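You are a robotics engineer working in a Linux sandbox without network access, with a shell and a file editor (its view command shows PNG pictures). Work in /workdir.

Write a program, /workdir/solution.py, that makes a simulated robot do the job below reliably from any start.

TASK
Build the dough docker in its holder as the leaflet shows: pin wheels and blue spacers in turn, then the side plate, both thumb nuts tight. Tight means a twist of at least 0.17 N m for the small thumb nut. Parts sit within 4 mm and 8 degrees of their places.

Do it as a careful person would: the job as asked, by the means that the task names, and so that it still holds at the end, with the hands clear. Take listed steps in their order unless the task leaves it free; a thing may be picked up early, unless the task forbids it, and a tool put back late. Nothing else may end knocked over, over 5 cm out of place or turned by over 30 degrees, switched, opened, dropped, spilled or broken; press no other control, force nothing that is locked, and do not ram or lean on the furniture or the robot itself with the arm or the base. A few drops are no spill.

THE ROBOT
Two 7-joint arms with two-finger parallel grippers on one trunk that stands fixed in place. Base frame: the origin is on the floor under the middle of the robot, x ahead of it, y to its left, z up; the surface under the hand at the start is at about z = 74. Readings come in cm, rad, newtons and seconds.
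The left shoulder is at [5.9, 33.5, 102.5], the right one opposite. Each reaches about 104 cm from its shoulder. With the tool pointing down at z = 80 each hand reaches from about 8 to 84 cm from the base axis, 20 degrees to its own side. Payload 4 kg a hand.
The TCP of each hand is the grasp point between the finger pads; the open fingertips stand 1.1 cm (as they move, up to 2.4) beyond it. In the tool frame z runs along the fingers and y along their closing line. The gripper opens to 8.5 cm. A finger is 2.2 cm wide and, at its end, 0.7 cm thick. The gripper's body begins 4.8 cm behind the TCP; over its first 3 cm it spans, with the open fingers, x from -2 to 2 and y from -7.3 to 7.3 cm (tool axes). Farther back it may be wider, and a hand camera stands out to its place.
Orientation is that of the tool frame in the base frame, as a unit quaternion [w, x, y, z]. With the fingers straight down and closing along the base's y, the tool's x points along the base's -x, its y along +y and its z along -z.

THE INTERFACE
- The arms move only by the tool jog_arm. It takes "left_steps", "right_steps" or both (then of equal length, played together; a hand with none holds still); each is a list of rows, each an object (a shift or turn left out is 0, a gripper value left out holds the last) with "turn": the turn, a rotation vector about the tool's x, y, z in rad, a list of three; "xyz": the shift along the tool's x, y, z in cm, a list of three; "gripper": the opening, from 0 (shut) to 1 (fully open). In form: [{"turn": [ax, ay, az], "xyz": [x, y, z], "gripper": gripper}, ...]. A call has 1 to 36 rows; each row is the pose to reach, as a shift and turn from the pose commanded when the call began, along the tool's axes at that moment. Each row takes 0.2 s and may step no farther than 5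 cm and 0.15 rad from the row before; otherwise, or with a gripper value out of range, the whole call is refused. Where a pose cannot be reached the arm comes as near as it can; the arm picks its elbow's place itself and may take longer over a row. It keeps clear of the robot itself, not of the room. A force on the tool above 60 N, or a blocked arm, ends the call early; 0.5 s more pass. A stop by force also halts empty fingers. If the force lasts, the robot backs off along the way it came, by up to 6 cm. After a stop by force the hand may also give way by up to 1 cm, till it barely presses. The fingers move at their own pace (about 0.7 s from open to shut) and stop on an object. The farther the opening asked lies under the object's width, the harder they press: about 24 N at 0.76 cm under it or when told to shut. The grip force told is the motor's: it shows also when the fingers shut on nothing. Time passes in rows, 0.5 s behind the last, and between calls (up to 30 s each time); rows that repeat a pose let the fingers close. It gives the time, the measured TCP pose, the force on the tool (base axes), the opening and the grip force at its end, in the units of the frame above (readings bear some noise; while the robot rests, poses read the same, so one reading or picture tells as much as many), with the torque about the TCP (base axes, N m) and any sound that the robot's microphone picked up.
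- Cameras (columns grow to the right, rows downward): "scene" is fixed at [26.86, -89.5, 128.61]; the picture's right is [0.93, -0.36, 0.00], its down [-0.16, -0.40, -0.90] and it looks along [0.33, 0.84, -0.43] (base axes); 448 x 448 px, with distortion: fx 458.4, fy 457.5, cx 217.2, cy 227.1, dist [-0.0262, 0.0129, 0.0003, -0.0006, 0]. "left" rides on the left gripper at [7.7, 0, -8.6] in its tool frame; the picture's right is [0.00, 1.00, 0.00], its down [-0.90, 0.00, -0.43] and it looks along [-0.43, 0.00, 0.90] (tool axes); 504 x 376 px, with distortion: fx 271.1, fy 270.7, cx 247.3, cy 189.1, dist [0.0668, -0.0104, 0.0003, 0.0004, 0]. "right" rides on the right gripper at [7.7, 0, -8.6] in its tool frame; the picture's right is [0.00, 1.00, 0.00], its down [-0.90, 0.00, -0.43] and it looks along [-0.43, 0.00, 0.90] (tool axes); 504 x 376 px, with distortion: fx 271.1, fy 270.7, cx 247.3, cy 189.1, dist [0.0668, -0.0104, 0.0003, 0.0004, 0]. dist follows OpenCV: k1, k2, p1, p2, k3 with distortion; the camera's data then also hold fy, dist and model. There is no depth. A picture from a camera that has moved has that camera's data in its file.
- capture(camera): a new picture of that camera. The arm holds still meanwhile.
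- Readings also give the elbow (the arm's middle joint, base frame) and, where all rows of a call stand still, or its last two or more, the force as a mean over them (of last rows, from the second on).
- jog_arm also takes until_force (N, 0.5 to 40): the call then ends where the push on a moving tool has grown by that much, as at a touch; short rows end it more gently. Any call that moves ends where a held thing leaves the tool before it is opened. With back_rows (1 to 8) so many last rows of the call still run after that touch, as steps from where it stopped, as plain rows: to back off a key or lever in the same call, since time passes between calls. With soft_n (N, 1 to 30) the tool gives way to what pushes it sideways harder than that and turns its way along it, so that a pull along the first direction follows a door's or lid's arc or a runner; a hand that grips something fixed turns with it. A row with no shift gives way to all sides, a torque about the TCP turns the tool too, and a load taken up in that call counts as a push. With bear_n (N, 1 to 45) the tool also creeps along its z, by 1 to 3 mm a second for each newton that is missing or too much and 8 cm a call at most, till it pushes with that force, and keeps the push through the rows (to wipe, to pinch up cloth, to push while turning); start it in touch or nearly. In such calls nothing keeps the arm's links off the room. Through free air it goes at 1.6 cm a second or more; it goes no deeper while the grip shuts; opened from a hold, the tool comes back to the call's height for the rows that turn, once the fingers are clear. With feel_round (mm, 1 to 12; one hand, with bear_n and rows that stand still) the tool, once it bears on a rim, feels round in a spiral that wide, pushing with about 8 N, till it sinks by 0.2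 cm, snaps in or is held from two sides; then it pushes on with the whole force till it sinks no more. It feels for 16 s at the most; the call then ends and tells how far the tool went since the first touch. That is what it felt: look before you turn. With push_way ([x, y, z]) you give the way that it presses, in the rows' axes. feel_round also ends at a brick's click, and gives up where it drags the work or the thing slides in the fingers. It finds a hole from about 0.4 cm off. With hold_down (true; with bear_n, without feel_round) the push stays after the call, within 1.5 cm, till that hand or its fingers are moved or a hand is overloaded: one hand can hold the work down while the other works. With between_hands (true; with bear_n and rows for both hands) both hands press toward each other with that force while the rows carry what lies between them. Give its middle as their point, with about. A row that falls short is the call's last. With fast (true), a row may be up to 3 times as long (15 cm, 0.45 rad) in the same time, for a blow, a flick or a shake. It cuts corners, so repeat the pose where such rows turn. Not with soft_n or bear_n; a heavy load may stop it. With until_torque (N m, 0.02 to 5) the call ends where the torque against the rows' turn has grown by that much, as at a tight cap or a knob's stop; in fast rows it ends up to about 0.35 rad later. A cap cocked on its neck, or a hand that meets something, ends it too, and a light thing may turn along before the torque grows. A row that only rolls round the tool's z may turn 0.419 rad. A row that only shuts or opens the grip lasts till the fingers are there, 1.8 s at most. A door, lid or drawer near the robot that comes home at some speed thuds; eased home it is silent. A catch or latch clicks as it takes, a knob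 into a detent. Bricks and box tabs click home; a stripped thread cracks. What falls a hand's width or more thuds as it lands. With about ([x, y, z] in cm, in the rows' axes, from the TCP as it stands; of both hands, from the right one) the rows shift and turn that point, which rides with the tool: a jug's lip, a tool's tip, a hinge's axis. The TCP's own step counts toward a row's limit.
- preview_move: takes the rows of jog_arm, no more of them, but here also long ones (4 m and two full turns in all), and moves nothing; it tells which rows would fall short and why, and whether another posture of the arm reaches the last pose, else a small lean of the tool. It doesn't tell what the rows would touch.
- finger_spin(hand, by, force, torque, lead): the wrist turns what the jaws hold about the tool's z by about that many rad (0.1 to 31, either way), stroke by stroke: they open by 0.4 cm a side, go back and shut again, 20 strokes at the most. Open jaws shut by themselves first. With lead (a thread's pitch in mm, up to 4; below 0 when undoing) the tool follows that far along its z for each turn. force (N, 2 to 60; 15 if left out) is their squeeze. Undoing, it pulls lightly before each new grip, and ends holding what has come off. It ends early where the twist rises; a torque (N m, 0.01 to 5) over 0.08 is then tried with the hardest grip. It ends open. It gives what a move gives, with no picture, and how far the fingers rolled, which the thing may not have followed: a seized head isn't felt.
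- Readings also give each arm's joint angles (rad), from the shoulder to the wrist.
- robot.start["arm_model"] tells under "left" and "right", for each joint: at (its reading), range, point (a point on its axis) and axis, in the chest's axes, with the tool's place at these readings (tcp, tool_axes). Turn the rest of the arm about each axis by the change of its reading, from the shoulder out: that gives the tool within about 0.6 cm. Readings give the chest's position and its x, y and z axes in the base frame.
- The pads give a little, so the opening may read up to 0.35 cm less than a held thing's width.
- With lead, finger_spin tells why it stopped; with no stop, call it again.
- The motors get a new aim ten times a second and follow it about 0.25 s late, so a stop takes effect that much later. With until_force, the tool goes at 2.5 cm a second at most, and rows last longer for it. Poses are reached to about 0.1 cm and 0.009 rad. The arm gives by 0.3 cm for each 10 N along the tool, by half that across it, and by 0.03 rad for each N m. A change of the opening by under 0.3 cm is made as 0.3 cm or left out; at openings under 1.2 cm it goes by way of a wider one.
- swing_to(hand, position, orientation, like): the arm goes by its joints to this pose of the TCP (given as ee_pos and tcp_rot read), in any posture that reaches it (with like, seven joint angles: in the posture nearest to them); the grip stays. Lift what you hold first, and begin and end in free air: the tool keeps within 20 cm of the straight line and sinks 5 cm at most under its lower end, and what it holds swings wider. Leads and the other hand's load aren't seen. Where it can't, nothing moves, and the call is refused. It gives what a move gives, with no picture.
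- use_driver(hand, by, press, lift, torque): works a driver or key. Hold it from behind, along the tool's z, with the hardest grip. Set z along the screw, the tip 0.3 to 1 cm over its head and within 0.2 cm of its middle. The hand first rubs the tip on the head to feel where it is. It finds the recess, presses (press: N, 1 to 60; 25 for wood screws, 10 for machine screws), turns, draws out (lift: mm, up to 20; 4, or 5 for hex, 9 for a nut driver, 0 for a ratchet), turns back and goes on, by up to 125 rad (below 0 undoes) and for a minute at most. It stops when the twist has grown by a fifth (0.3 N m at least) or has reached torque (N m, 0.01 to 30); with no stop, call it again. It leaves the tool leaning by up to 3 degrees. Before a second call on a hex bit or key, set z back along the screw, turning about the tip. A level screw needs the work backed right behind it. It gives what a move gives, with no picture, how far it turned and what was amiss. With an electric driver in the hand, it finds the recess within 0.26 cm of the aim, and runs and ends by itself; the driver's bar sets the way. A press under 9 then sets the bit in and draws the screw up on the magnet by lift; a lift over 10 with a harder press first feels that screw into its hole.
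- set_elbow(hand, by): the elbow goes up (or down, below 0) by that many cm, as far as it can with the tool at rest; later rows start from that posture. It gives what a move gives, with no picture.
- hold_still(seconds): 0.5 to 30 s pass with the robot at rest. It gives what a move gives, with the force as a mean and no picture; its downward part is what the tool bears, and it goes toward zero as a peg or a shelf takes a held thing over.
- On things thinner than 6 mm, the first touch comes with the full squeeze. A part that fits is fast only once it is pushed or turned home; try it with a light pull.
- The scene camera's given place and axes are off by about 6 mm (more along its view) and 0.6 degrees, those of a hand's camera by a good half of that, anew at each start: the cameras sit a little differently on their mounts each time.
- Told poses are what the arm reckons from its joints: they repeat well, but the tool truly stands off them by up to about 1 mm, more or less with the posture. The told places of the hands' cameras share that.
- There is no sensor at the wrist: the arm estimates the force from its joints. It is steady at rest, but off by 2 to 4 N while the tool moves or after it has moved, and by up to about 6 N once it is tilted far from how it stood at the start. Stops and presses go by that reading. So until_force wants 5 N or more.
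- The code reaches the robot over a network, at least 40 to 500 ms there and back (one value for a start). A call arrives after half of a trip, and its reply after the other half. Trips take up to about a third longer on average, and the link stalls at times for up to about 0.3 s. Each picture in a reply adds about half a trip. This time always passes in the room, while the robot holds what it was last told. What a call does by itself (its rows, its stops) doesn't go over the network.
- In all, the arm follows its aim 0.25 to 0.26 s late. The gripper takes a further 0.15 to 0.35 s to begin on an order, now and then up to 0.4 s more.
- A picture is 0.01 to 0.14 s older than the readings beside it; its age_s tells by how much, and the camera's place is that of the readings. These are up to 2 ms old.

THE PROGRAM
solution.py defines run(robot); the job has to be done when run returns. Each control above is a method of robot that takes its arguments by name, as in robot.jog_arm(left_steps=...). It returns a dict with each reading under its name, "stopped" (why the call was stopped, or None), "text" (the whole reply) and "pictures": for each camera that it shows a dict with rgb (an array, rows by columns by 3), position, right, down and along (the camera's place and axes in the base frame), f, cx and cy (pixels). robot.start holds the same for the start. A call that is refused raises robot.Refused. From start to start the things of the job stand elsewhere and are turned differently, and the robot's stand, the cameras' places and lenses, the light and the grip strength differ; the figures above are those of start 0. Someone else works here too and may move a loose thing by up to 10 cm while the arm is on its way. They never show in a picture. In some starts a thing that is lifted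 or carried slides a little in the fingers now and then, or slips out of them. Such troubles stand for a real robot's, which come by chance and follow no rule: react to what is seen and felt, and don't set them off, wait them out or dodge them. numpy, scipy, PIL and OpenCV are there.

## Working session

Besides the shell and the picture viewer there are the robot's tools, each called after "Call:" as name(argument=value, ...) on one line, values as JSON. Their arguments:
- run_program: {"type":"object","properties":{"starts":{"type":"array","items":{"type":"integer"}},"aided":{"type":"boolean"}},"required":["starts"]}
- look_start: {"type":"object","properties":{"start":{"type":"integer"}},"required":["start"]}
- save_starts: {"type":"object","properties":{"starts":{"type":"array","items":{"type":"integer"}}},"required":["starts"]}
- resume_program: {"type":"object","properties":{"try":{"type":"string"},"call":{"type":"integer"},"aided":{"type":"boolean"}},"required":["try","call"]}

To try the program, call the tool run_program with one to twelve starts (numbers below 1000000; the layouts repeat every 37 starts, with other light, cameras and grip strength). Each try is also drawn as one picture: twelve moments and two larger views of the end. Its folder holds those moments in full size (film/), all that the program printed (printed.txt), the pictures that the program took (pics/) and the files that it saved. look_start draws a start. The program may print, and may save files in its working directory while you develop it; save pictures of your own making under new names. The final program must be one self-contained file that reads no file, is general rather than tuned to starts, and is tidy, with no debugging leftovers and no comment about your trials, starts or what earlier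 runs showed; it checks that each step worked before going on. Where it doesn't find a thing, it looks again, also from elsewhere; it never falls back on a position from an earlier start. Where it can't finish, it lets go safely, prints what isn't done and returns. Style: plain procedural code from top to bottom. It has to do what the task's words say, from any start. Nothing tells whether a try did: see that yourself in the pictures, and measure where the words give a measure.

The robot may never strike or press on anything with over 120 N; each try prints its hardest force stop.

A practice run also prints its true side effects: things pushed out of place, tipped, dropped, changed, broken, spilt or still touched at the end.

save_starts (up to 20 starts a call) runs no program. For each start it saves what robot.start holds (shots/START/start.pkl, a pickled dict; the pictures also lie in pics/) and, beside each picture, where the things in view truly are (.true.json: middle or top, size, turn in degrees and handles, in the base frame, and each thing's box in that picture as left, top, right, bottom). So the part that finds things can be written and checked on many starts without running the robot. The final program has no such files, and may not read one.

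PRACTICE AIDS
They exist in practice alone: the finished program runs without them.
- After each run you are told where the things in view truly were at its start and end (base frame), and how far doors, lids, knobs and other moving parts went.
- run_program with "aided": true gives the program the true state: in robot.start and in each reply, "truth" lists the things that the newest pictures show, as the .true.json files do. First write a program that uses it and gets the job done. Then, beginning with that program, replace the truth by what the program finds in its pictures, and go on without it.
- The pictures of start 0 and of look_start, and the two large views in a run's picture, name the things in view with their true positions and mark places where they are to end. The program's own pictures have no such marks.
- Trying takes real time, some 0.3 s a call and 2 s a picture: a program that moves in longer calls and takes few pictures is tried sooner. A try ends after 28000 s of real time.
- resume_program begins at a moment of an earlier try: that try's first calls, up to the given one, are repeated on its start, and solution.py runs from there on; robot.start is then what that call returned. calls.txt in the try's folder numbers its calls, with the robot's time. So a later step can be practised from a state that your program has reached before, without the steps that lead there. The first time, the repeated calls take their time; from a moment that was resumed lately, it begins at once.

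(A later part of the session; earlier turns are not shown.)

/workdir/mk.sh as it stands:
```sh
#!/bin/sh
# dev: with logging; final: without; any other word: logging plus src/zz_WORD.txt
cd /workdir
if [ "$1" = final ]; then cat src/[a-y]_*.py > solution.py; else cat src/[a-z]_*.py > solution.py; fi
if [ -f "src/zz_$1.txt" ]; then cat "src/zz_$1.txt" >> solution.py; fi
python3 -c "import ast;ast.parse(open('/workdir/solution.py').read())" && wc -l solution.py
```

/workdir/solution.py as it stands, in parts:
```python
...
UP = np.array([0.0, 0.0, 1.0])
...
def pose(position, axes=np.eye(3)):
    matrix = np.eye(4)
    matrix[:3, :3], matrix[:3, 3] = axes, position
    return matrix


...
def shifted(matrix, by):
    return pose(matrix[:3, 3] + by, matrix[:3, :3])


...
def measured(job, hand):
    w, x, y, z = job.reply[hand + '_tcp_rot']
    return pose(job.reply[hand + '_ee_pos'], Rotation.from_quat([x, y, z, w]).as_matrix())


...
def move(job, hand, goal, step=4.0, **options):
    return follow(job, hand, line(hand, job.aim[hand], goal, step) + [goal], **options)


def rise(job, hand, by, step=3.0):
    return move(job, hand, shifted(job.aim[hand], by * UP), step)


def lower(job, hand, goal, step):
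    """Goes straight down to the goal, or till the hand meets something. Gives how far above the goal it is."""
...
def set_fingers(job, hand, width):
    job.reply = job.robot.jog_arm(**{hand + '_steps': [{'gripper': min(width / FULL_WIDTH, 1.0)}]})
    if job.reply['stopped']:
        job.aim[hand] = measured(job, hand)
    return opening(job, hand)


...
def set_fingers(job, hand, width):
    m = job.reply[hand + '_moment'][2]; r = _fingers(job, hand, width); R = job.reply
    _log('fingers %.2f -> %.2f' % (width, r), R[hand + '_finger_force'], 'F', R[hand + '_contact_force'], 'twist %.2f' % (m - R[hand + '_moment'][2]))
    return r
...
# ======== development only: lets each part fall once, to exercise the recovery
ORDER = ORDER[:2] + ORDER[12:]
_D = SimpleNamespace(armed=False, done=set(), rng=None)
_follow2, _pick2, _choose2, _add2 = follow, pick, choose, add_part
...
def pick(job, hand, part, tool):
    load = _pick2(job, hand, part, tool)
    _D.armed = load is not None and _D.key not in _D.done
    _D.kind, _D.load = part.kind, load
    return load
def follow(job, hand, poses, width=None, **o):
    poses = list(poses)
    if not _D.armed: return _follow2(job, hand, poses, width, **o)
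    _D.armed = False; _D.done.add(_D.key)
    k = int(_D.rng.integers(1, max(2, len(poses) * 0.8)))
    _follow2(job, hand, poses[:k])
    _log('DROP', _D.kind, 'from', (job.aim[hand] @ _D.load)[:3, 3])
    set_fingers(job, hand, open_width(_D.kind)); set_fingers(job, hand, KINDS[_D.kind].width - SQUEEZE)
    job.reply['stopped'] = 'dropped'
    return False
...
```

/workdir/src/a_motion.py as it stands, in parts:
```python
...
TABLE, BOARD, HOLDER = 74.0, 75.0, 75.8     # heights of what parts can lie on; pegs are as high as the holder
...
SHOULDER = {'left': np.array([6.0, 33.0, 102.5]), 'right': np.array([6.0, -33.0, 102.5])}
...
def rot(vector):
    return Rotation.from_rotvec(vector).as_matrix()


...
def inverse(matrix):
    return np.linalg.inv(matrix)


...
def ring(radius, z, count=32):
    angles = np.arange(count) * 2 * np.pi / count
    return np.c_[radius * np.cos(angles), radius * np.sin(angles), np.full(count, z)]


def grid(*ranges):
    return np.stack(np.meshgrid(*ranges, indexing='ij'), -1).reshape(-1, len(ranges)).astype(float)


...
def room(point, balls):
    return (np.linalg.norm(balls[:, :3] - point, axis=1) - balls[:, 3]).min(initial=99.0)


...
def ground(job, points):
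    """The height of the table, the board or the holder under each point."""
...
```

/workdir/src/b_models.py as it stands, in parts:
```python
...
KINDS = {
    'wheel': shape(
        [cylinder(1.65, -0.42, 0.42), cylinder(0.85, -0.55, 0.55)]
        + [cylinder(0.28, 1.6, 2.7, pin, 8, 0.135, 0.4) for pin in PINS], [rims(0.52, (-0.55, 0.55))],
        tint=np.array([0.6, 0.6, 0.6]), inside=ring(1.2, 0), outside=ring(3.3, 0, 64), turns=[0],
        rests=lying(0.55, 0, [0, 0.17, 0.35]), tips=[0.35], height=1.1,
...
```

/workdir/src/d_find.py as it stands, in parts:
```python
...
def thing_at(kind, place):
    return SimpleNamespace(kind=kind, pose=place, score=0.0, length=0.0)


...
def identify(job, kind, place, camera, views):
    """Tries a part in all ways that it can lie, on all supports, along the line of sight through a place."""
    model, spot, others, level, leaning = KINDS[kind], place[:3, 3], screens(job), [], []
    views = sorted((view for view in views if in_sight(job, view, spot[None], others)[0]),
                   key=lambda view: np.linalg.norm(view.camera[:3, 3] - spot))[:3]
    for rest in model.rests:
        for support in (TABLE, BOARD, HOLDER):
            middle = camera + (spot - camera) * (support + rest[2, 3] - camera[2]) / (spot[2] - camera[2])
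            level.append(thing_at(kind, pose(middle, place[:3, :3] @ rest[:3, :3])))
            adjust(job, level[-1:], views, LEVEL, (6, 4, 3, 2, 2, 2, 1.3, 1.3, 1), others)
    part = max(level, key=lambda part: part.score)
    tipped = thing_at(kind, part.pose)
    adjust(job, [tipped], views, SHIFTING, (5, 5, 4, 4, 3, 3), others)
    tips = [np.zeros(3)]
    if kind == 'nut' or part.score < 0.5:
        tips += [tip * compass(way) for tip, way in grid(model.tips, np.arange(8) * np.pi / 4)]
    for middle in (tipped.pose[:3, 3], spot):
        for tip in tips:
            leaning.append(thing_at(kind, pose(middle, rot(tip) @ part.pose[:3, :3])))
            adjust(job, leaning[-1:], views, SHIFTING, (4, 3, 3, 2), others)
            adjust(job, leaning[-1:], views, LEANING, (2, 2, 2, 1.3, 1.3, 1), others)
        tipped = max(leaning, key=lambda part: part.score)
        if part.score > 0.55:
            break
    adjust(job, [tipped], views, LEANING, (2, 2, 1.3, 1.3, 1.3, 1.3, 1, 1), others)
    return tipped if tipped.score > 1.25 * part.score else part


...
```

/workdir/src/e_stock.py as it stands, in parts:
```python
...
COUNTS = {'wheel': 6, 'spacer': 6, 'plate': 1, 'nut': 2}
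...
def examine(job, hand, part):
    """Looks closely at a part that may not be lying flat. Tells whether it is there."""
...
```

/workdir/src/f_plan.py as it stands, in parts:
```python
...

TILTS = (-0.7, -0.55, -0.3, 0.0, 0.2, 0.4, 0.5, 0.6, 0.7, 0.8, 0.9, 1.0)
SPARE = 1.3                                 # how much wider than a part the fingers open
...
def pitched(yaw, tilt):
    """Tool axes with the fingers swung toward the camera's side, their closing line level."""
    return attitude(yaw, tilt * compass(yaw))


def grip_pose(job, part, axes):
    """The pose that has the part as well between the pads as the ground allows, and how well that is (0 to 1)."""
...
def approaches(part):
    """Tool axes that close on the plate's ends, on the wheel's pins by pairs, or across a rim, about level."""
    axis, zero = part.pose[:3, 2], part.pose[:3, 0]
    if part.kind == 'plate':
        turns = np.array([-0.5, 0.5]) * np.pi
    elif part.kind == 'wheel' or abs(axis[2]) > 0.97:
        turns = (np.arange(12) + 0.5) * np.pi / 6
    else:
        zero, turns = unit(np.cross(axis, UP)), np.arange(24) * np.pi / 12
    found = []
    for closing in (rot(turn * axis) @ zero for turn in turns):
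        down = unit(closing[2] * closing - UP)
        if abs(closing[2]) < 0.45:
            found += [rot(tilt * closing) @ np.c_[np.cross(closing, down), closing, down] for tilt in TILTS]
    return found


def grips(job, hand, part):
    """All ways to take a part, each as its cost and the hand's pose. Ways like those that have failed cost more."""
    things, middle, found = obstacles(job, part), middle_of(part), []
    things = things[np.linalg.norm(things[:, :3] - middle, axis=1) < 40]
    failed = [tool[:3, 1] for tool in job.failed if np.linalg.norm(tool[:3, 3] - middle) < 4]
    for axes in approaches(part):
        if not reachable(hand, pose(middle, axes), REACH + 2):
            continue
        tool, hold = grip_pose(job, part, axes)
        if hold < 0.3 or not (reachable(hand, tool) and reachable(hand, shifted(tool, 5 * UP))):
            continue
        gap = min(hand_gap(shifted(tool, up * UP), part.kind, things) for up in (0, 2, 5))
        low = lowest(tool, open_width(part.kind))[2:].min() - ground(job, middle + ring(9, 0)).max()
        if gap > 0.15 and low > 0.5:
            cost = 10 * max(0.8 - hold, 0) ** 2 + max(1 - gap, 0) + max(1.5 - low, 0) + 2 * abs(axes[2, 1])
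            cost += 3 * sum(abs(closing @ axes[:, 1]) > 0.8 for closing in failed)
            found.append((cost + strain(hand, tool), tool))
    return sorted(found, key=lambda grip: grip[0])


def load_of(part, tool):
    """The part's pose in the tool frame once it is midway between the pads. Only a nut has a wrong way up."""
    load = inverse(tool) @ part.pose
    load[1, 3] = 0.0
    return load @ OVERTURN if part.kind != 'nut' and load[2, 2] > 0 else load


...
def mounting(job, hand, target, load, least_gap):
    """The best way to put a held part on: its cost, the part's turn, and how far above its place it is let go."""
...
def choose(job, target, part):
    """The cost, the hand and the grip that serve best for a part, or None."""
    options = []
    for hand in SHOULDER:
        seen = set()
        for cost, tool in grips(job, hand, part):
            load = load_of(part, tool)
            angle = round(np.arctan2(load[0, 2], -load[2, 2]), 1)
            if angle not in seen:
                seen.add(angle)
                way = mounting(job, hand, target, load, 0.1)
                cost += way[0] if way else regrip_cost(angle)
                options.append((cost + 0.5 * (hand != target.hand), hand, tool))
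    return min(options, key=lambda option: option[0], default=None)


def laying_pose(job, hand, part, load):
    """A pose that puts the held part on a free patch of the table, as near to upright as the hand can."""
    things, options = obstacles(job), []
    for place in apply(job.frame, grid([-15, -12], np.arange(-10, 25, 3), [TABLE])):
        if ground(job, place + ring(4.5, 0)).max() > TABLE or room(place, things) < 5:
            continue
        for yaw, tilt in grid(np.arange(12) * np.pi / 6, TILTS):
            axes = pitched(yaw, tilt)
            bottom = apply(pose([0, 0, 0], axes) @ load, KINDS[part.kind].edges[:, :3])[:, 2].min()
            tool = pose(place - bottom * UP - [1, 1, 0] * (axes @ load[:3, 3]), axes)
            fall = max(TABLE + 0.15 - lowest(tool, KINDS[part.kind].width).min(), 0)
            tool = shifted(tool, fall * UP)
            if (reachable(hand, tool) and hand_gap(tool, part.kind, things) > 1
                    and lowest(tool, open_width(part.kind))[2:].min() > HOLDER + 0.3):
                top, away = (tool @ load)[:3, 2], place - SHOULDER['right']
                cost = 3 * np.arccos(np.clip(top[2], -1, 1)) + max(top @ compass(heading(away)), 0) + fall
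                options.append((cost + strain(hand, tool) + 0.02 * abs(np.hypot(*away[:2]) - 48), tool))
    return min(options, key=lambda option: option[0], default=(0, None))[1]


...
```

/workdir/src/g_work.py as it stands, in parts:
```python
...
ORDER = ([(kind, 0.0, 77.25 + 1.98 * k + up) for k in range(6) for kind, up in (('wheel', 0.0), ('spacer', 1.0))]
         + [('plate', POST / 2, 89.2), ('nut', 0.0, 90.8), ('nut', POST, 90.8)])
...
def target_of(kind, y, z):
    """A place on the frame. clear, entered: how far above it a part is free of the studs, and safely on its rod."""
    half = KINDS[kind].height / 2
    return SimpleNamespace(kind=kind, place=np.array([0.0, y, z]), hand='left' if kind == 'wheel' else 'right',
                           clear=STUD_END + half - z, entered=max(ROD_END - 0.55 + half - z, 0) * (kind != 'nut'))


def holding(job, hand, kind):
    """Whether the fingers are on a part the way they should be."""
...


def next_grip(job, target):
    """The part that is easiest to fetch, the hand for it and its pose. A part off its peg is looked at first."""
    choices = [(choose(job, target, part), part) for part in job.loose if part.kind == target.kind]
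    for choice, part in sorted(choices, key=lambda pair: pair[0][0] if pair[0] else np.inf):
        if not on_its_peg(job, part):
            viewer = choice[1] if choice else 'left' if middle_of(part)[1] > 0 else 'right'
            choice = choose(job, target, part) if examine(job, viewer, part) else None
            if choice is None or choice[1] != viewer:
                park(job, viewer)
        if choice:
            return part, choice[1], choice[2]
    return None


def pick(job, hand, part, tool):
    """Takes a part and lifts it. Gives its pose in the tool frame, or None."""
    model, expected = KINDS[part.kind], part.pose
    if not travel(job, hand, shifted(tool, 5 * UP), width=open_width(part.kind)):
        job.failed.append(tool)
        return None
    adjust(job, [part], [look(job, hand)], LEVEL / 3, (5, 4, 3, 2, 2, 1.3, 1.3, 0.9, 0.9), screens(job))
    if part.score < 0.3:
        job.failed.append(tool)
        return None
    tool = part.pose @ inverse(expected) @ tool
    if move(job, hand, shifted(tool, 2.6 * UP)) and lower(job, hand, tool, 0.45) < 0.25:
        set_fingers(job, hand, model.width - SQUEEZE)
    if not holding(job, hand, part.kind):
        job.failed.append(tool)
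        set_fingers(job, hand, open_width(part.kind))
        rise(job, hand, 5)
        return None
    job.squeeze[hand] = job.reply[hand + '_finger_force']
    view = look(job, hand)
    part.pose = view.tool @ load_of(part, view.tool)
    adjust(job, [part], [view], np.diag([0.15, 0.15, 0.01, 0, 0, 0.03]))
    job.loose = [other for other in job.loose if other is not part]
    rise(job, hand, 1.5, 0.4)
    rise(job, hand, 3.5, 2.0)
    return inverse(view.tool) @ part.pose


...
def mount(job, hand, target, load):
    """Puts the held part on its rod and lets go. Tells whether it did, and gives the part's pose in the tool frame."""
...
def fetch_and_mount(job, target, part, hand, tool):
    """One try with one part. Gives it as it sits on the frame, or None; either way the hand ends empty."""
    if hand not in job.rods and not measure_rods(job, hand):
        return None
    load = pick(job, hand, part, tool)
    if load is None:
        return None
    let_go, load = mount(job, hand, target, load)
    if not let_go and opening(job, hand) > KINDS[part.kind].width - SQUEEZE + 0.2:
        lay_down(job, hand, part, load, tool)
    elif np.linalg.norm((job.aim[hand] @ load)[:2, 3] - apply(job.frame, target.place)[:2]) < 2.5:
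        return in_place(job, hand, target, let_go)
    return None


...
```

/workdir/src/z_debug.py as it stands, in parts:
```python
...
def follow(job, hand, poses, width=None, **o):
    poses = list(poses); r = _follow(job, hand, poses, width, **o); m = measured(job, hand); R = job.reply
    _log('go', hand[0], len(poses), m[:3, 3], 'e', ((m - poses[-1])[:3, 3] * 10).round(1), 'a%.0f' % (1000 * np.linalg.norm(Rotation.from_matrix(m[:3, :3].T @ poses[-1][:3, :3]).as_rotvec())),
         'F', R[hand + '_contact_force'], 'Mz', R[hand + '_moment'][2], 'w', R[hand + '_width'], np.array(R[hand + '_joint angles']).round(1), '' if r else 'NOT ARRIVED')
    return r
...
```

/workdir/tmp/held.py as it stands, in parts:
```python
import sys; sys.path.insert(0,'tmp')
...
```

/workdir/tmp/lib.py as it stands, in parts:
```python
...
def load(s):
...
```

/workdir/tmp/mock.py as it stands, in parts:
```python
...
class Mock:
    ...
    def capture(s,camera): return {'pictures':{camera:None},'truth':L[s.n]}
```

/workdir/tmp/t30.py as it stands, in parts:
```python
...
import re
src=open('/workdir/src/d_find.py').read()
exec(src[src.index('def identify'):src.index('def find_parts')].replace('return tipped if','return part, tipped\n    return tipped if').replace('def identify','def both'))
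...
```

```bash
cd /workdir/tmp && sed -n 296,324p ../runs/014_start16/log.txt | cut -c1-230; grep -n "calibrate" -A16 ../runs/014_start16/log.txt | grep "fit\|calib" | cut -c1-200 | head -20; cat t25.py
```

```text
 345.5   650 c145     < take_stock True
 345.5   650 c145     > next_grip  target(spacer [ 0.    0.   78.25])
 345.5   650 c145       < choose [2.26, right, P[ 72.93 -23.45  76.79] z[ 0.38  0.1  -0.92]]
 345.5   650 c145       > examine  right spacer(P[ 73.1  -23.41  74.45] z[0. 0. 1.] s0.63)
 378.4   671 c146         go r 11 [ 68.39 -21.83  84.23] e [ 0.   0.1 -0.3] a4 F [0.8, 1.1, -2.4] Mz 0.11 w 6.51 [ 0.2  0.8  0.1  1.5 -0.1  0.6 -1.1] 
 378.4   673 c147         look 50
 381.4   675 c148         go r 10 [ 67.1  -24.25  80.39] e [-0.1  0.1  0.2] a3 F [0.1, 2.9, -1.5] Mz -0.05 w 6.51 [ 0.   0.8 -0.1  1.7  0.3  0.3 -0.3] 
 381.4   676 c149         look 51
 384.6   678 c150         go r 11 [ 71.36 -26.6   82.1 ] e [-0.7 -0.2 -0.2] a2 F [-0.1, 2.6, -1.6] Mz 0.06 w 6.51 [-0.1  1.  -0.5  1.   0.5  1.1  0.9] 
 384.6   679 c151         look 52
 384.6   679 c151         < identify spacer(P[ 73.   -23.32  74.45] z[0. 0. 1.] s0.57)
 384.6   679 c151       < examine True
 384.6   680 c151       < choose [2.27, right, P[ 72.83 -23.37  76.79] z[ 0.38  0.1  -0.92]]
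 384.6   680 c151     < next_grip [spacer(P[ 73.   -23.32  74.45] z[0. 0. 1.] s0.57), right, P[ 72.83 -23.37  76.79] z[ 0.38  0.1  -0.92]]
 384.6   680 c151     > fetch_and_mount  target(spacer [ 0.    0.   78.25]) spacer(P[ 73.   -23.32  74.45] z[0. 0. 1.] s0.57) right P[ 72.83 -23.37  76.79] z[ 0.38  0.1  -0.92]
 384.6   680 c151       > pick  right spacer(P[ 73.   -23.32  74.45] z[0. 0. 1.] s0.57) P[ 72.83 -23.37  76.79] z[ 0.38  0.1  -0.92]
 389.8   684 c152         go r 15 [ 72.85 -23.35  81.78] e [ 0.2  0.2 -0.1] a4 F [-0.5, 2.7, 0.4] Mz -0.11 w 3.32 [-0.1  0.9 -0.3  1.4  0.4  0.5 -0.1] 
 389.8   685 c153         look 53
 389.8   685 c153         fit spacer s0.64 L189 [ 72.97 -23.35  74.45] moved [-0.03 -0.02 -0.  ] [0. 0. 0.] vs truth [-0.23  0.05  0.05] tilt 180/0
 391.2   686 c154         go r 2 [ 72.76 -23.41  79.37] e [-0.4 -0.2 -0.2] a3 F [-0.2, 1.7, -0.3] Mz -0.06 w 3.32 [-0.1  0.9 -0.3  1.4  0.4  0.4 -0.1] 
 391.2   686 c154         > lower  right P[ 72.8  -23.39  76.79] z[ 0.38  0.1  -0.92] 0.45
 393.3   688 c155           go r 7 [ 72.78 -23.37  76.77] e [-0.2  0.2 -0.2] a3 F [-1.3, 2.3, 0.3] Mz -0.05 w 3.32 [-0.   0.9 -0.3  1.4  0.4  0.4 -0.1] 
 393.3   688 c155         < lower -0.02
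 394.7   689 c156         fingers 0.60 -> 0.64 0.2 F [-1.5, 2.3, 0.4] twist 0.00
 396.2   690 c157         fingers 3.30 -> 3.32 0.1 F [-1.5, 2.4, 0.4] twist 0.01
 397.5   691 c158         go r 3 [ 72.81 -23.4   81.86] e [ 0.1 -0.1  0.7] a4 F [-0.6, 3.1, -2.1] Mz -0.16 w 3.32 [-0.1  0.9 -0.3  1.4  0.4  0.5 -0.1] 
 397.5   691 c158       < pick None
 397.5   691 c158     < fetch_and_mount None
 400.6   694 c159     go r 12 [ 41.96 -44.98 103.06] e [-0.4  0.2  0.6] a3 F [1.1, 0.9, -0.7] Mz 0.1 w 3.32 [-0.6  0.1 -0.2  1.8  0.   1.1 -0. ] 
33:  51.1    75 c24      > calibrate  right spacer [view1, view2, view3, view4, view5, view6, view7, view8, view9]
38-  70.4    92 c28        fit spacer s0.66 L716 [ 77.27 -31.57  76.24] moved [-0.07 -0.23 -0.01] [0. 0. 0.] vs truth [-0.13 -0.07  0.04] tilt 0/0
39-  70.4    92 c28        fit spacer s0.65 L768 [ 71.24 -36.42  76.25] moved [-0.09 -0.09 -0.  ] [ 0.  0. -0.] vs truth [-0.06 -0.02  0.05] tilt 0/0
40-  70.4    92 c28        fit spacer s0.66 L785 [ 76.09 -42.44  76.25] moved [-0.91  0.56  0.  ] [0. 0. 0.] vs truth [-0.11  0.06  0.05] tilt 0/0
41-  70.4    92 c28        fit spacer s0.67 L781 [ 71.81 -30.98  76.24] moved [ 0.15 -0.31 -0.01] [0. 0. 1.] vs truth [-0.09  0.02  0.04] tilt 0/0
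42-  70.4    92 c28        fit spacer s0.65 L775 [ 76.68 -37.02  76.25] moved [-0.32 -0.35  0.  ] [ 0.  0. -1.] vs truth [-0.12 -0.02  0.05] tilt 0/0
43-  70.4    92 c28        fit spacer s0.64 L797 [ 70.64 -41.85  76.25] moved [-0.02 -0.18 -0.  ] [ 0.  0. -0.] vs truth [-0.06  0.05  0.05] tilt 0/0
47:  75.5    96 c30      < calibrate [view10, view11]
48:  75.5    96 c30      > calibrate  left wheel [view1, view2, view3, view4, view5, view6, view7, view8, view9]
53-  84.8   107 c34        fit wheel s0.64 L2516 [66.97 24.65 76.36] moved [-0.03  0.65  0.01] [ 0.  0. -3.] vs truth [-0.13 -0.05  0.06] tilt 0/0
54-  84.8   107 c34        fit wheel s0.62 L2458 [68.59 34.01 76.36] moved [-0.07  0.35  0.01] [  0.   0. -10.] vs truth [-0.11 -0.09  0.06] tilt 0/0
55-  84.8   107 c34        fit wheel s0.63 L2071 [74.23 13.77 76.37] moved [-0.43  0.77  0.02] [ 0.  0. -5.] vs truth [-0.07 -0.13  0.07] tilt 0/0
56-  84.8   107 c34        fit wheel s0.19 L2554 [76.28 22.64 76.36] moved [-0.06 -0.02  0.01] [0. 0. 3.] vs truth [ 0.38 -0.56  0.06] tilt 0/0
57-  84.8   107 c34        fit wheel s0.62 L2653 [65.37 15.28 76.38] moved [-0.3   0.28  0.03] [0. 0. 4.] vs truth [-0.13 -0.12  0.08] tilt 0/0
58-  84.8   107 c34        fit wheel s0.61 L1767 [77.46 32.49 76.35] moved [-0.21  0.15  0.  ] [ 0.  0. 11.] vs truth [-0.14 -0.11  0.05] tilt 0/0
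62:  90.3   111 c36      < calibrate [view12, view13]
from held import *
for s in (0,4,11,17,10,5):
    R={}
    for kind,ns,load,out,tr,tilt in cases(f'runs/012_start{s}'):
        los=unit(load[:3,3]-MOUNT[:3,3]); row=[]
        for job,v in out:
            t=thing_at(kind,load); adjust(job,[t],[inhand(v)],np.diag([0.4,0.05,0.4,0.01,0.15,0.01]),(3,2,2,1.3,1.3,.9,.9))
            row.append('%5.2f/%3d'%((t.pose-load)[:3,3]@los,np.degrees(Rotation.from_matrix(t.pose[:3,:3]@load[:3,:3].T).as_rotvec()[1])))
        R.setdefault(kind,[]).append(' '.join(row)+' (%5.2f)'%((tr-load[:3,3])@los))
    for k,r in R.items(): print(s,k[:3],' | '.join(r[:4]))
```

```bash
cd /workdir && sed -n 150,160p runs/014_start16/calls.txt | cut -c1-200; python3 - <<'E'
import pickle
V=pickle.load(open('runs/014_start16/views.pkl','rb'))
for n in (52,53,55,63):
    print(n,[ (t['centre'],t['yaw'],t['tilt']) for t in V[n-1]['truth'] if t['name']=='spacer ring' and t['centre'][2]<75])
print(V[52]['tool'])
E
./mk.sh final >/dev/null; cat >> solution.py <<'E'

def run(robot):
    job = SimpleNamespace(robot=robot, reply=robot.start, aim={})
    hand='right'
    job.aim[hand]=measured(job,hand)
    tool=pose([72.8,-23.39,76.79],job.aim[hand][:3,:3])
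    def show(tag):
        r=robot.capture(camera=hand)
        print(tag, r['right_ee_pos'], r['right_width'], r['right_finger_force'], [(t['centre'],t['yaw'],t['tilt']) for t in r['truth'] if t['name']=='spacer ring' and t['centre'][2]<75.6])
    show('start')
    move(job,hand,shifted(tool,2.6*UP)); show('2.6')
    lower(job,hand,tool,0.45); show('down')
    for w in (2.6,2.2,1.8,0.6):
        set_fingers(job,hand,w); show(w)
    rise(job,hand,2); show('up')
E
```

```text
150 384.6 s jog_arm
151 384.8 s capture
152 389.8 s jog_arm
153 390.0 s capture
154 391.2 s jog_arm
155 393.3 s jog_arm
156 394.7 s jog_arm
157 396.2 s jog_arm
158 397.5 s jog_arm
159 400.6 s jog_arm
160 402.3 s swing_to
52 [([73.2, -23.4, 74.4], 45.0, 180)]
53 [([73.2, -23.4, 74.4], 45.0, 180)]
55 [([79.4, -22.7, 74.4], 43.0, 180)]
63 [([79.4, -22.7, 74.4], 43.0, 180)]
[[ 8.87090079e-01  2.65542062e-01  3.77558580e-01  7.28557889e+01]
 [ 2.43757311e-01 -9.64098241e-01  1.05339165e-01 -2.33670101e+01]
 [ 3.91975541e-01 -1.41267651e-03 -9.19969804e-01  8.18020807e+01]
 [ 0.00000000e+00  0.00000000e+00  0.00000000e+00  1.00000000e+00]]
```

Call:
resume_program(try="014_start16", call=153, aided=true)

```text
start 16: the program crashed; ended at 390 s after 1 calls; force stops 0; side effects: docker wheel1 on the floor; picture: runs/015_start16/film.png
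truly, at the start (base frame, cm): pin wheel middle [68.7, 34.1, 76.3], turned -100.0 degrees; spacer ring middle [77.4, -31.5, 76.2], turned -96.0 degrees; pin wheel middle [67.1, 24.7, 76.3], turned -93.0 degrees; spacer ring middle [76.8, -37.0, 76.2], turned -96.0 degrees; pin wheel middle [65.5, 15.4, 76.3], turned -86.0 degrees; spacer ring middle [76.2, -42.5, 76.2], turned -96.0 degrees; pin wheel middle [77.6, 32.6, 76.3], turned -79.0 degrees; spacer ring middle [71.9, -31.0, 76.2], turned -96.0 degrees; pin wheel middle [75.9, 23.2, 76.3], turned -72.0 degrees; spacer ring middle [71.3, -36.4, 76.2], turned -96.0 degrees; pin wheel middle [74.3, 13.9, 76.3], turned -65.0 degrees; spacer ring middle [70.7, -41.9, 76.2], turned -96.0 degrees; side plate middle [64.9, -35.8, 76.1], turned -96.0 degrees; small thumb nut middle [58.5, -48.6, 75.2], turned -101.0 degrees; small thumb nut middle [54.0, -42.0, 74.7], turned -92.0 degrees; parts board middle [71.5, 24.0, 75.2], turned -100.0 degrees
truly, at the end (base frame, cm): pin wheel middle [68.7, 34.1, 76.3], turned -100.0 degrees; spacer ring middle [77.4, -31.5, 76.2], turned -96.0 degrees; pin wheel middle [10.3, -24.6, 0.5], turned -138.0 degrees; spacer ring middle [76.8, -37.0, 76.2], turned -96.0 degrees; pin wheel middle [74.5, -14.0, 77.3], turned -102.0 degrees; spacer ring middle [76.2, -42.5, 76.2], turned -96.0 degrees; pin wheel middle [77.6, 32.6, 76.3], turned -79.0 degrees; spacer ring middle [73.2, -23.4, 74.4], turned 45.0 degrees; pin wheel middle [75.9, 23.2, 76.3], turned -72.0 degrees; spacer ring middle [71.3, -36.4, 76.2], turned -96.0 degrees; pin wheel middle [74.3, 13.9, 76.3], turned -65.0 degrees; spacer ring middle [70.7, -41.9, 76.2], turned -96.0 degrees; side plate middle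 [64.9, -35.8, 76.1], turned -96.0 degrees; small thumb nut middle [58.5, -48.6, 75.2], turned -101.0 degrees; small thumb nut middle [54.0, -42.0, 74.7], turned -92.0 degrees; docker holder middle [74.5, -8.0, 78.5], turned -90.0 degrees
Traceback (most recent call last):
  File "solution.py", line 1317, in run
    show('start')
    ~~~~^^^^^^^^^
  File "solution.py", line 1316, in show
    print(tag, r['right_ee_pos'], r['right_width'], r['right_finger_force'], [(t['centre'],t['yaw'],t['tilt']) for t in r['truth'] if t['name']=='spacer ring' and t['centre'][2]<75.6])
               ~^^^^^^^^^^^^^^^^
KeyError: 'right_ee_pos'
```

```bash
cd /workdir && python3 - <<'E'
s=open('solution.py').read()
s=s.replace("print(tag, r['right_ee_pos'], r['right_width'], r['right_finger_force'], [","q=job.reply; print(tag, q.get('right_ee_pos'), q.get('right_width'), q.get('right_finger_force'), [")
s=s.replace("    job.aim[hand]=measured(job,hand)\n    tool=pose([72.8","    job.reply=robot.hold_still(seconds=0.5); job.aim[hand]=measured(job,hand)\n    tool=pose([72.8")
open('solution.py','w').write(s)
E
```

```text
(no output)
```

Call:
resume_program(try="014_start16", call=153, aided=true)

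```text
start 16: the program ran to its end; ended at 403 s after 16 calls; force stops 0; side effects: docker wheel1 on the floor; picture: runs/016_start16/film.png
truly, at the start (base frame, cm): pin wheel middle [68.7, 34.1, 76.3], turned -100.0 degrees; spacer ring middle [77.4, -31.5, 76.2], turned -96.0 degrees; pin wheel middle [67.1, 24.7, 76.3], turned -93.0 degrees; spacer ring middle [76.8, -37.0, 76.2], turned -96.0 degrees; pin wheel middle [65.5, 15.4, 76.3], turned -86.0 degrees; spacer ring middle [76.2, -42.5, 76.2], turned -96.0 degrees; pin wheel middle [77.6, 32.6, 76.3], turned -79.0 degrees; spacer ring middle [71.9, -31.0, 76.2], turned -96.0 degrees; pin wheel middle [75.9, 23.2, 76.3], turned -72.0 degrees; spacer ring middle [71.3, -36.4, 76.2], turned -96.0 degrees; pin wheel middle [74.3, 13.9, 76.3], turned -65.0 degrees; spacer ring middle [70.7, -41.9, 76.2], turned -96.0 degrees; side plate middle [64.9, -35.8, 76.1], turned -96.0 degrees; small thumb nut middle [58.5, -48.6, 75.2], turned -101.0 degrees; small thumb nut middle [54.0, -42.0, 74.7], turned -92.0 degrees; parts board middle [71.5, 24.0, 75.2], turned -100.0 degrees
truly, at the end (base frame, cm): pin wheel middle [68.7, 34.1, 76.3], turned -100.0 degrees; spacer ring middle [77.4, -31.5, 76.2], turned -96.0 degrees; pin wheel middle [10.3, -24.6, 0.5], turned -138.0 degrees; spacer ring middle [76.8, -37.0, 76.2], turned -96.0 degrees; pin wheel middle [74.5, -14.0, 77.3], turned -102.0 degrees; spacer ring middle [76.2, -42.5, 76.2], turned -96.0 degrees; pin wheel middle [77.6, 32.6, 76.3], turned -79.0 degrees; spacer ring middle [79.4, -22.7, 74.4], turned 43.0 degrees; pin wheel middle [75.9, 23.2, 76.3], turned -72.0 degrees; spacer ring middle [71.3, -36.4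, 76.2], turned -96.0 degrees; pin wheel middle [74.3, 13.9, 76.3], turned -65.0 degrees; spacer ring middle [70.7, -41.9, 76.2], turned -96.0 degrees; side plate middle [64.9, -35.8, 76.1], turned -96.0 degrees; small thumb nut middle [58.5, -48.6, 75.2], turned -101.0 degrees; small thumb nut middle [54.0, -42.0, 74.7], turned -92.0 degrees; docker holder middle [74.5, -8.0, 78.5], turned -90.0 degrees
start [72.85, -23.38, 81.82] 3.32 0.1 [([73.2, -23.4, 74.4], 45.0, 180)]
2.6 [72.71, -23.4, 79.32] 3.32 0.1 [([79.4, -22.7, 74.4], 43.0, 180)]
down [72.72, -23.44, 76.77] 3.32 0.0 [([79.4, -22.7, 74.4], 43.0, 180)]
2.6 [72.71, -23.43, 76.72] 2.6 0.0 [([79.4, -22.7, 74.4], 43.0, 180)]
2.2 [72.71, -23.43, 76.72] 2.2 0.0 [([79.4, -22.7, 74.4], 43.0, 180)]
1.8 [72.71, -23.43, 76.72] 1.8 0.0 [([79.4, -22.7, 74.4], 43.0, 180)]
0.6 [72.71, -23.43, 76.73] 0.64 0.1 [([79.4, -22.7, 74.4], 43.0, 180)]
up [72.78, -23.39, 78.76] 0.64 0.0 [([79.4, -22.7, 74.4], 43.0, 180)]
```

```bash
cd /workdir && python3 - <<'E'
p='src/d_find.py'; s=open(p).read()
s=s.replace("""    return tipped if tipped.score > 1.25 * part.score else part
""","""    rim_lift = np.linalg.norm(tipped.pose[:2, 2]) * model.width / 2
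    return tipped if tipped.score > (1.08 if rim_lift > 0.35 else 1.25) * part.score else part
""")
open(p,'w').write(s)
p='src/b_models.py'; s=open(p).read()
s+="""KINDS['plate by its sides'] = SimpleNamespace(**{**vars(KINDS['plate']), 'width': 2.54})
"""
open(p,'w').write(s)
p='src/f_plan.py'; s=open(p).read()
s=s.replace("TILTS = (-0.7, -0.55, -0.3, 0.0, 0.2, 0.4,","TILTS = (-0.7, -0.55, -0.3, 0.0, 0.2, 0.3, 0.4,")
s=s.replace("""    if part.kind == 'plate':
        turns = np.array([-0.5, 0.5]) * np.pi
""","""    if part.kind == 'plate':
        turns = [-np.pi / 2, np.pi / 2]
    elif part.kind == 'plate by its sides':
        turns = [0, np.pi]
""")
s=s.replace('''"""Tool axes that close on the plate's ends, on the wheel's pins by pairs, or across a rim, about level."""''','''"""Tool axes that close, about level, on the plate's edges, on the wheel's pins by pairs, or across a rim."""''')
s=s.replace("if hold < 0.3 or not","if hold < 0.2 or not")
s=s.replace("""                way = mounting(job, hand, target, load, 0.1)
""","""                way = part.kind == target.kind and mounting(job, hand, target, load, 0.1)
""")
s=s.replace("ground(job, place + ring(4.5, 0)).max() > TABLE or room(place, things) < 5:","ground(job, place + ring(5.3, 0)).max() > TABLE or room(place, things) < 5.5:")
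s=s.replace("grid([-15, -12], np.arange(-10, 25, 3), [TABLE])","grid([-15, -12.5], np.arange(-10, 25, 3), [TABLE])")
open(p,'w').write(s)
E
cd tmp; cat > t31.py <<'E'
from rv import *
for s in (4,16,11):
    job=pickle.load(open(f'runs/014_start{s}/job.pkl','rb')); job.failed=[]
    tg=target_of(*ORDER[12]); part=[p for p in job.loose if p.kind=='plate']
    part=part[0] if part else thing_at('plate',pose([59.7,-21.1,74.3]))
    if s==11: part.pose=pose([48.4,-29.2,74.95],rot(np.radians(5)*UP)@rot([np.radians(10),0,0]))
    if s==4: part.pose=pose([63.5,-22.5,75.8],rot(np.radians(-2)*UP)@rot([np.radians(-7),0,0]))
    for step in range(3):
        c=choose(job,tg,part)
        if c is None: part.kind='plate by its sides'; c=choose(job,tg,part)
        if c is None: print('none'); break
        cost,hand,tool=c; load=load_of(part,tool); w=part.kind=='plate' and mounting(job,hand,tg,load,-.15)
        print(s,part.kind,part.pose[:3,3],'%.2f'%cost,hand,tool[:3,3],tool[:3,2],load[:3,3],'hold %.2f'%grip_pose(job,part,tool[:3,:3])[1],w)
        if w: break
        job.loose=[p for p in job.loose if p is not part]
        t=laying_pose(job,hand,part,load); part.pose=t@load; part.kind='plate'; print('  laid',part.pose[:3,3],part.pose[:3,2],part.pose[:3,1])
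    print([ '%.1f:%.2f'%(t,grip_pose(job,thing_at('plate',pose([50,0,74.3])),pitched(0,t))[1]) for t in TILTS])
E
python3 t31.py
```

```text
4 plate [ 63.5 -22.5  75.8] 7.19 right [ 63.51 -22.34  77.13] [-0.   -0.12 -0.99] [0.   0.   1.34] hold 0.30 None
  laid [ 59.51 -10.08  74.3 ] [-0.  0.  1.] [-0.5   0.87 -0.  ]
4 plate [ 59.51 -10.08  74.3 ] 5.01 right [ 59.51 -10.08  75.53] [ 0. -0. -1.] [0.   0.   1.23] hold 0.48 None
  laid [ 59.51 -10.08  74.33] [-0. -0.  1.] [-0.5   0.87  0.  ]
4 plate [ 59.51 -10.08  74.33] 3.35 right [ 59.53 -10.07  75.72] [ 0.17  0.1  -0.98] [-0.3   0.    1.35] hold 0.30 (np.float64(0.8064028165953117), 0, np.float64(0.0))
['-0.7:0.09', '-0.6:0.10', '-0.3:0.18', '0.0:0.48', '0.2:0.26', '0.3:0.18', '0.4:0.16', '0.5:0.11', '0.6:0.10', '0.7:0.09', '0.8:0.09', '0.9:0.12', '1.0:0.08']
16 plate [ 59.7 -21.1  74.3] 3.71 right [ 59.87 -21.1   75.72] [ 0.2   0.   -0.98] [-0.45  0.    1.35] hold 0.26 (np.float64(0.7387600121146184), 0, np.float64(0.0))
['-0.7:0.09', '-0.6:0.10', '-0.3:0.18', '0.0:0.48', '0.2:0.26', '0.3:0.18', '0.4:0.16', '0.5:0.11', '0.6:0.10', '0.7:0.09', '0.8:0.09', '0.9:0.12', '1.0:0.08']
11 plate by its sides [ 48.4  -29.2   74.95] 4.14 right [ 48.35 -28.65  76.74] [ 0.03 -0.29 -0.96] [0.   0.   1.88] hold 0.83 False
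  laid [39.44  0.98 74.98] [-0.09 -0.15  0.98] [0.49 0.85 0.17]
11 plate [39.44  0.98 74.98] 4.54 right [39.31  0.76 76.37] [ 0.09  0.15 -0.98] [-0.    0.    1.42] hold 0.24 (np.float64(0.9427421968387582), 0, np.float64(0.0))
['-0.7:0.00', '-0.6:0.00', '-0.3:0.00', '0.0:0.00', '0.2:0.00', '0.3:0.00', '0.4:0.00', '0.5:0.00', '0.6:0.00', '0.7:0.00', '0.8:0.00', '0.9:0.00', '1.0:0.00']
```

```bash
cd /workdir/tmp; cat > t32.py <<'E'
from rv import *
job=pickle.load(open(f'runs/014_start4/job.pkl','rb')); job.failed=[]; job.loose=[p for p in job.loose if p.kind!='plate']
tg=target_of(*ORDER[12]); print(job.frame[:3,3],job.rods.keys())
for z in (74.29,74.3,74.33):
  for yaw in (0,.52,1.57):
    part=thing_at('plate',pose([59.51,-10.08,z],rot(yaw*UP)))
    for hand in SHOULDER:
        for cost,tool in grips(job,hand,part):
            load=load_of(part,tool); print(z,yaw,hand,'%.2f'%cost,tool[:3,2],load[:3,3],mounting(job,hand,tg,load,.1))
E
python3 t32.py | cut -c1-170
```

```text
[74.5  -9.01  0.  ] dict_keys(['right'])
74.29 0 left 1.36 [ 0.  0. -1.] [0.   0.   1.24] None
74.29 0 left 1.81 [ 0.  0. -1.] [0.   0.   1.24] None
74.29 0 left 3.25 [ 0.2   0.   -0.98] [-0.3   0.    1.39] None
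74.29 0 right 1.19 [ 0.  0. -1.] [0.   0.   1.24] None
74.29 0 right 3.22 [ 0.2   0.   -0.98] [-0.3   0.    1.39] (np.float64(0.8032301911582378), 0, np.float64(0.0))
74.29 0.52 left 1.44 [ 0.  0. -1.] [0.   0.   1.24] None
74.29 0.52 left 1.62 [ 0.  0. -1.] [0.   0.   1.24] None
74.29 0.52 left 3.38 [ 0.17  0.1  -0.98] [-0.3   0.    1.39] None
74.29 0.52 right 1.18 [ 0.  0. -1.] [0.   0.   1.24] None
74.29 0.52 right 3.21 [ 0.17  0.1  -0.98] [-0.3   0.    1.39] (np.float64(0.8032301911582409), 0, np.float64(0.0))
74.29 1.57 left 1.38 [ 0.  0. -1.] [0.   0.   1.24] None
74.29 1.57 left 1.73 [ 0.  0. -1.] [0.   0.   1.24] None
74.29 1.57 left 3.28 [-0.   -0.2  -0.98] [-0.3   0.    1.39] None
74.29 1.57 right 1.29 [ 0.  0. -1.] [0.   0.   1.24] None
74.29 1.57 right 1.49 [ 0.  0. -1.] [0.   0.   1.24] None
74.29 1.57 right 3.33 [ 0.    0.2  -0.98] [-0.3   0.    1.39] (np.float64(0.8032301911582402), 0, np.float64(0.0))
74.29 1.57 right 3.55 [-0.   -0.2  -0.98] [-0.3   0.    1.39] (np.float64(0.8032301911582402), 3.141592653589793, np.float64(0.0))
74.3 0 left 1.18 [ 0.  0. -1.] [0.   0.   1.23] None
74.3 0 left 1.63 [ 0.  0. -1.] [0.   0.   1.23] None
74.3 0 left 3.01 [ 0.2   0.   -0.98] [-0.45  0.    1.35] None
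74.3 0 right 1.02 [ 0.  0. -1.] [0.   0.   1.23] None
74.3 0 right 2.98 [ 0.2   0.   -0.98] [-0.45  0.    1.35] None
74.3 0.52 left 1.26 [ 0.  0. -1.] [0.   0.   1.23] None
74.3 0.52 left 1.45 [ 0.  0. -1.] [0.   0.   1.23] None
74.3 0.52 left 3.14 [ 0.17  0.1  -0.98] [-0.45  0.    1.35] None
74.3 0.52 right 1.01 [ 0.  0. -1.] [0.   0.   1.23] None
74.3 0.52 right 2.97 [ 0.17  0.1  -0.98] [-0.45  0.    1.35] None
74.3 1.57 left 1.21 [ 0.  0. -1.] [0.   0.   1.23] None
74.3 1.57 left 1.55 [ 0.  0. -1.] [0.   0.   1.23] None
74.3 1.57 left 3.04 [-0.   -0.2  -0.98] [-0.45  0.    1.35] None
74.3 1.57 right 1.12 [ 0.  0. -1.] [0.   0.   1.23] None
74.3 1.57 right 1.32 [ 0.  0. -1.] [0.   0.   1.23] None
74.3 1.57 right 3.09 [ 0.    0.2  -0.98] [-0.45  0.    1.35] None
74.3 1.57 right 3.31 [-0.   -0.2  -0.98] [-0.45  0.    1.35] None
74.33 0 left 0.83 [ 0.  0. -1.] [0.  0.  1.2] None
74.33 0 left 1.27 [ 0.  0. -1.] [0.  0.  1.2] None
74.33 0 left 2.58 [ 0.2   0.   -0.98] [-0.3   0.    1.35] None
74.33 0 left 3.62 [ 0.3   0.   -0.96] [-0.3   0.    1.43] None
74.33 0 left 4.02 [ 0.3  -0.   -0.96] [0.3  0.   1.43] None
74.33 0 right 0.66 [ 0.  0. -1.] [0.  0.  1.2] None
74.33 0 right 2.55 [ 0.2   0.   -0.98] [-0.3   0.    1.35] (np.float64(0.80640281659438), 0, np.float64(0.0))
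74.33 0 right 3.59 [ 0.3   0.   -0.96] [-0.3   0.    1.43] (np.float64(0.49889488858593595), 0, np.float64(0.0))
74.33 0 right 3.63 [-0.3  -0.   -0.96] [0.3  0.   1.43] None
74.33 0.52 left 0.90 [ 0.  0. -1.] [0.  0.  1.2] None
74.33 0.52 left 1.09 [ 0.  0. -1.] [0.  0.  1.2] None
74.33 0.52 left 2.71 [ 0.17  0.1  -0.98] [-0.3   0.    1.35] None
74.33 0.52 left 3.71 [ 0.26  0.15 -0.96] [-0.3   0.    1.43] None
74.33 0.52 left 3.83 [ 0.26  0.15 -0.96] [0.3  0.   1.43] None
74.33 0.52 right 0.65 [ 0.  0. -1.] [0.  0.  1.2] None
74.33 0.52 right 2.54 [ 0.17  0.1  -0.98] [-0.3   0.    1.35] (np.float64(0.8064028165943827), 0, np.float64(0.0))
74.33 0.52 right 3.57 [ 0.26  0.15 -0.96] [-0.3   0.    1.43] (np.float64(0.49889488858593595), 0, np.float64(0.0))
74.33 0.52 right 3.65 [-0.26 -0.15 -0.96] [0.3  0.   1.43] None
74.33 1.57 left 0.85 [ 0.  0. -1.] [0.  0.  1.2] None
74.33 1.57 left 1.19 [ 0.  0. -1.] [0.  0.  1.2] None
74.33 1.57 left 2.61 [-0.   -0.2  -0.98] [-0.3   0.    1.35] None
74.33 1.57 left 3.65 [-0.   -0.3  -0.96] [-0.3   0.    1.43] None
74.33 1.57 left 3.94 [-0.   -0.3  -0.96] [0.3  0.   1.43] None
74.33 1.57 right 0.76 [ 0.  0. -1.] [0.  0.  1.2] None
74.33 1.57 right 0.96 [ 0.  0. -1.] [0.  0.  1.2] None
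74.33 1.57 right 2.67 [ 0.    0.2  -0.98] [-0.3   0.    1.35] (np.float64(0.8064028165943827), 0, np.float64(0.0))
74.33 1.57 right 2.88 [-0.   -0.2  -0.98] [-0.3   0.    1.35] (np.float64(0.8064028165943828), 3.141592653589793, np.float64(0.0))
74.33 1.57 right 3.66 [-0.   -0.3  -0.96] [0.3  0.   1.43] None
74.33 1.57 right 3.71 [ 0.    0.3  -0.96] [-0.3   0.    1.43] (np.float64(0.49889488858593595), 0, np.float64(0.0))
74.33 1.57 right 3.84 [ 0.    0.3  -0.96] [0.3  0.   1.43] None
74.33 1.57 right 3.93 [-0.   -0.3  -0.96] [-0.3   0.    1.43] (np.float64(0.498894888585936), 3.141592653589793, np.float64(0.0))
```

```bash
cd /workdir && python3 - <<'E'
p='src/f_plan.py'; s=open(p).read()
s=s.replace("if hold < 0.2 or not","if hold < 0.15 or not")
open(p,'w').write(s)
p='src/g_work.py'; s=open(p).read()
s=s.replace('''def next_grip(job, target):
''','''def second_choice(job, target, part, hand):
    """Examines a part and chooses the grip anew. A plate whose ends are hard to get at is moved by its sides."""
    if not examine(job, hand, part):
        return None
    choice = choose(job, target, part)
    if part.kind == 'plate' and (choice is None or choice[0] > 5.5):
        part.kind = 'plate by its sides'
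        choice = choose(job, target, part)
    return choice


def next_grip(job, target):
''')
s=s.replace("choice = choose(job, target, part) if examine(job, viewer, part) else None\n","choice = second_choice(job, target, part, viewer)\n")
s=s.replace("""    return inverse(view.tool) @ part.pose
""","""    return inverse(view.tool) @ part.pose if holding(job, hand, part.kind) else None
""")
s=s.replace("""    let_go, load = mount(job, hand, target, load)
""","""    let_go, load = mount(job, hand, target, load) if part.kind == target.kind else (False, load)
""")
open(p,'w').write(s)
p='src/zz_drop.txt'; s=open(p).read()
s=s.replace("ORDER = ORDER[:2] + ORDER[12:]","ORDER = ORDER[12:]")
s=s.replace("done=set()","done=[]").replace("_D.armed = load is not None and _D.key not in _D.done","_D.armed = load is not None and part.kind in COUNTS and _D.done.count(_D.key) < 2").replace("_D.done.add(","_D.done.append(").replace("len(poses) * 0.8","len(poses)")
s=s.replace("    if not _D.armed: return _follow2(job, hand, poses, width, **o)","    if not _D.armed or np.linalg.norm(poses[-1][:2, 3] - job.frame[:2, 3]) > 10 or poses[-1][2, 3] < 88:\n        _D.armed = False; return _follow2(job, hand, poses, width, **o)")
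open(p,'w').write(s)
E
grep -n "pick" -A3 src/g_work.py | tail -22; ./mk.sh drop
```

```text
51:def pick(job, hand, part, tool):
52-    """Takes a part and lifts it. Gives its pose in the tool frame, or None."""
53-    model, expected = KINDS[part.kind], part.pose
54-    if not travel(job, hand, shifted(tool, 5 * UP), width=open_width(part.kind)):
--
184:    load = pick(job, hand, part, tool)
185-    if load is None:
186-        return None
187-    let_go, load = mount(job, hand, target, load) if part.kind == target.kind else (False, load)
1432 solution.py
```

```bash
cd /workdir && sed -i 's/    return inverse(view.tool) @ part.pose if holding(job, hand, part.kind) else None/    return inverse(view.tool) @ part.pose/' src/g_work.py && ./mk.sh drop
```

```text
1432 solution.py
```

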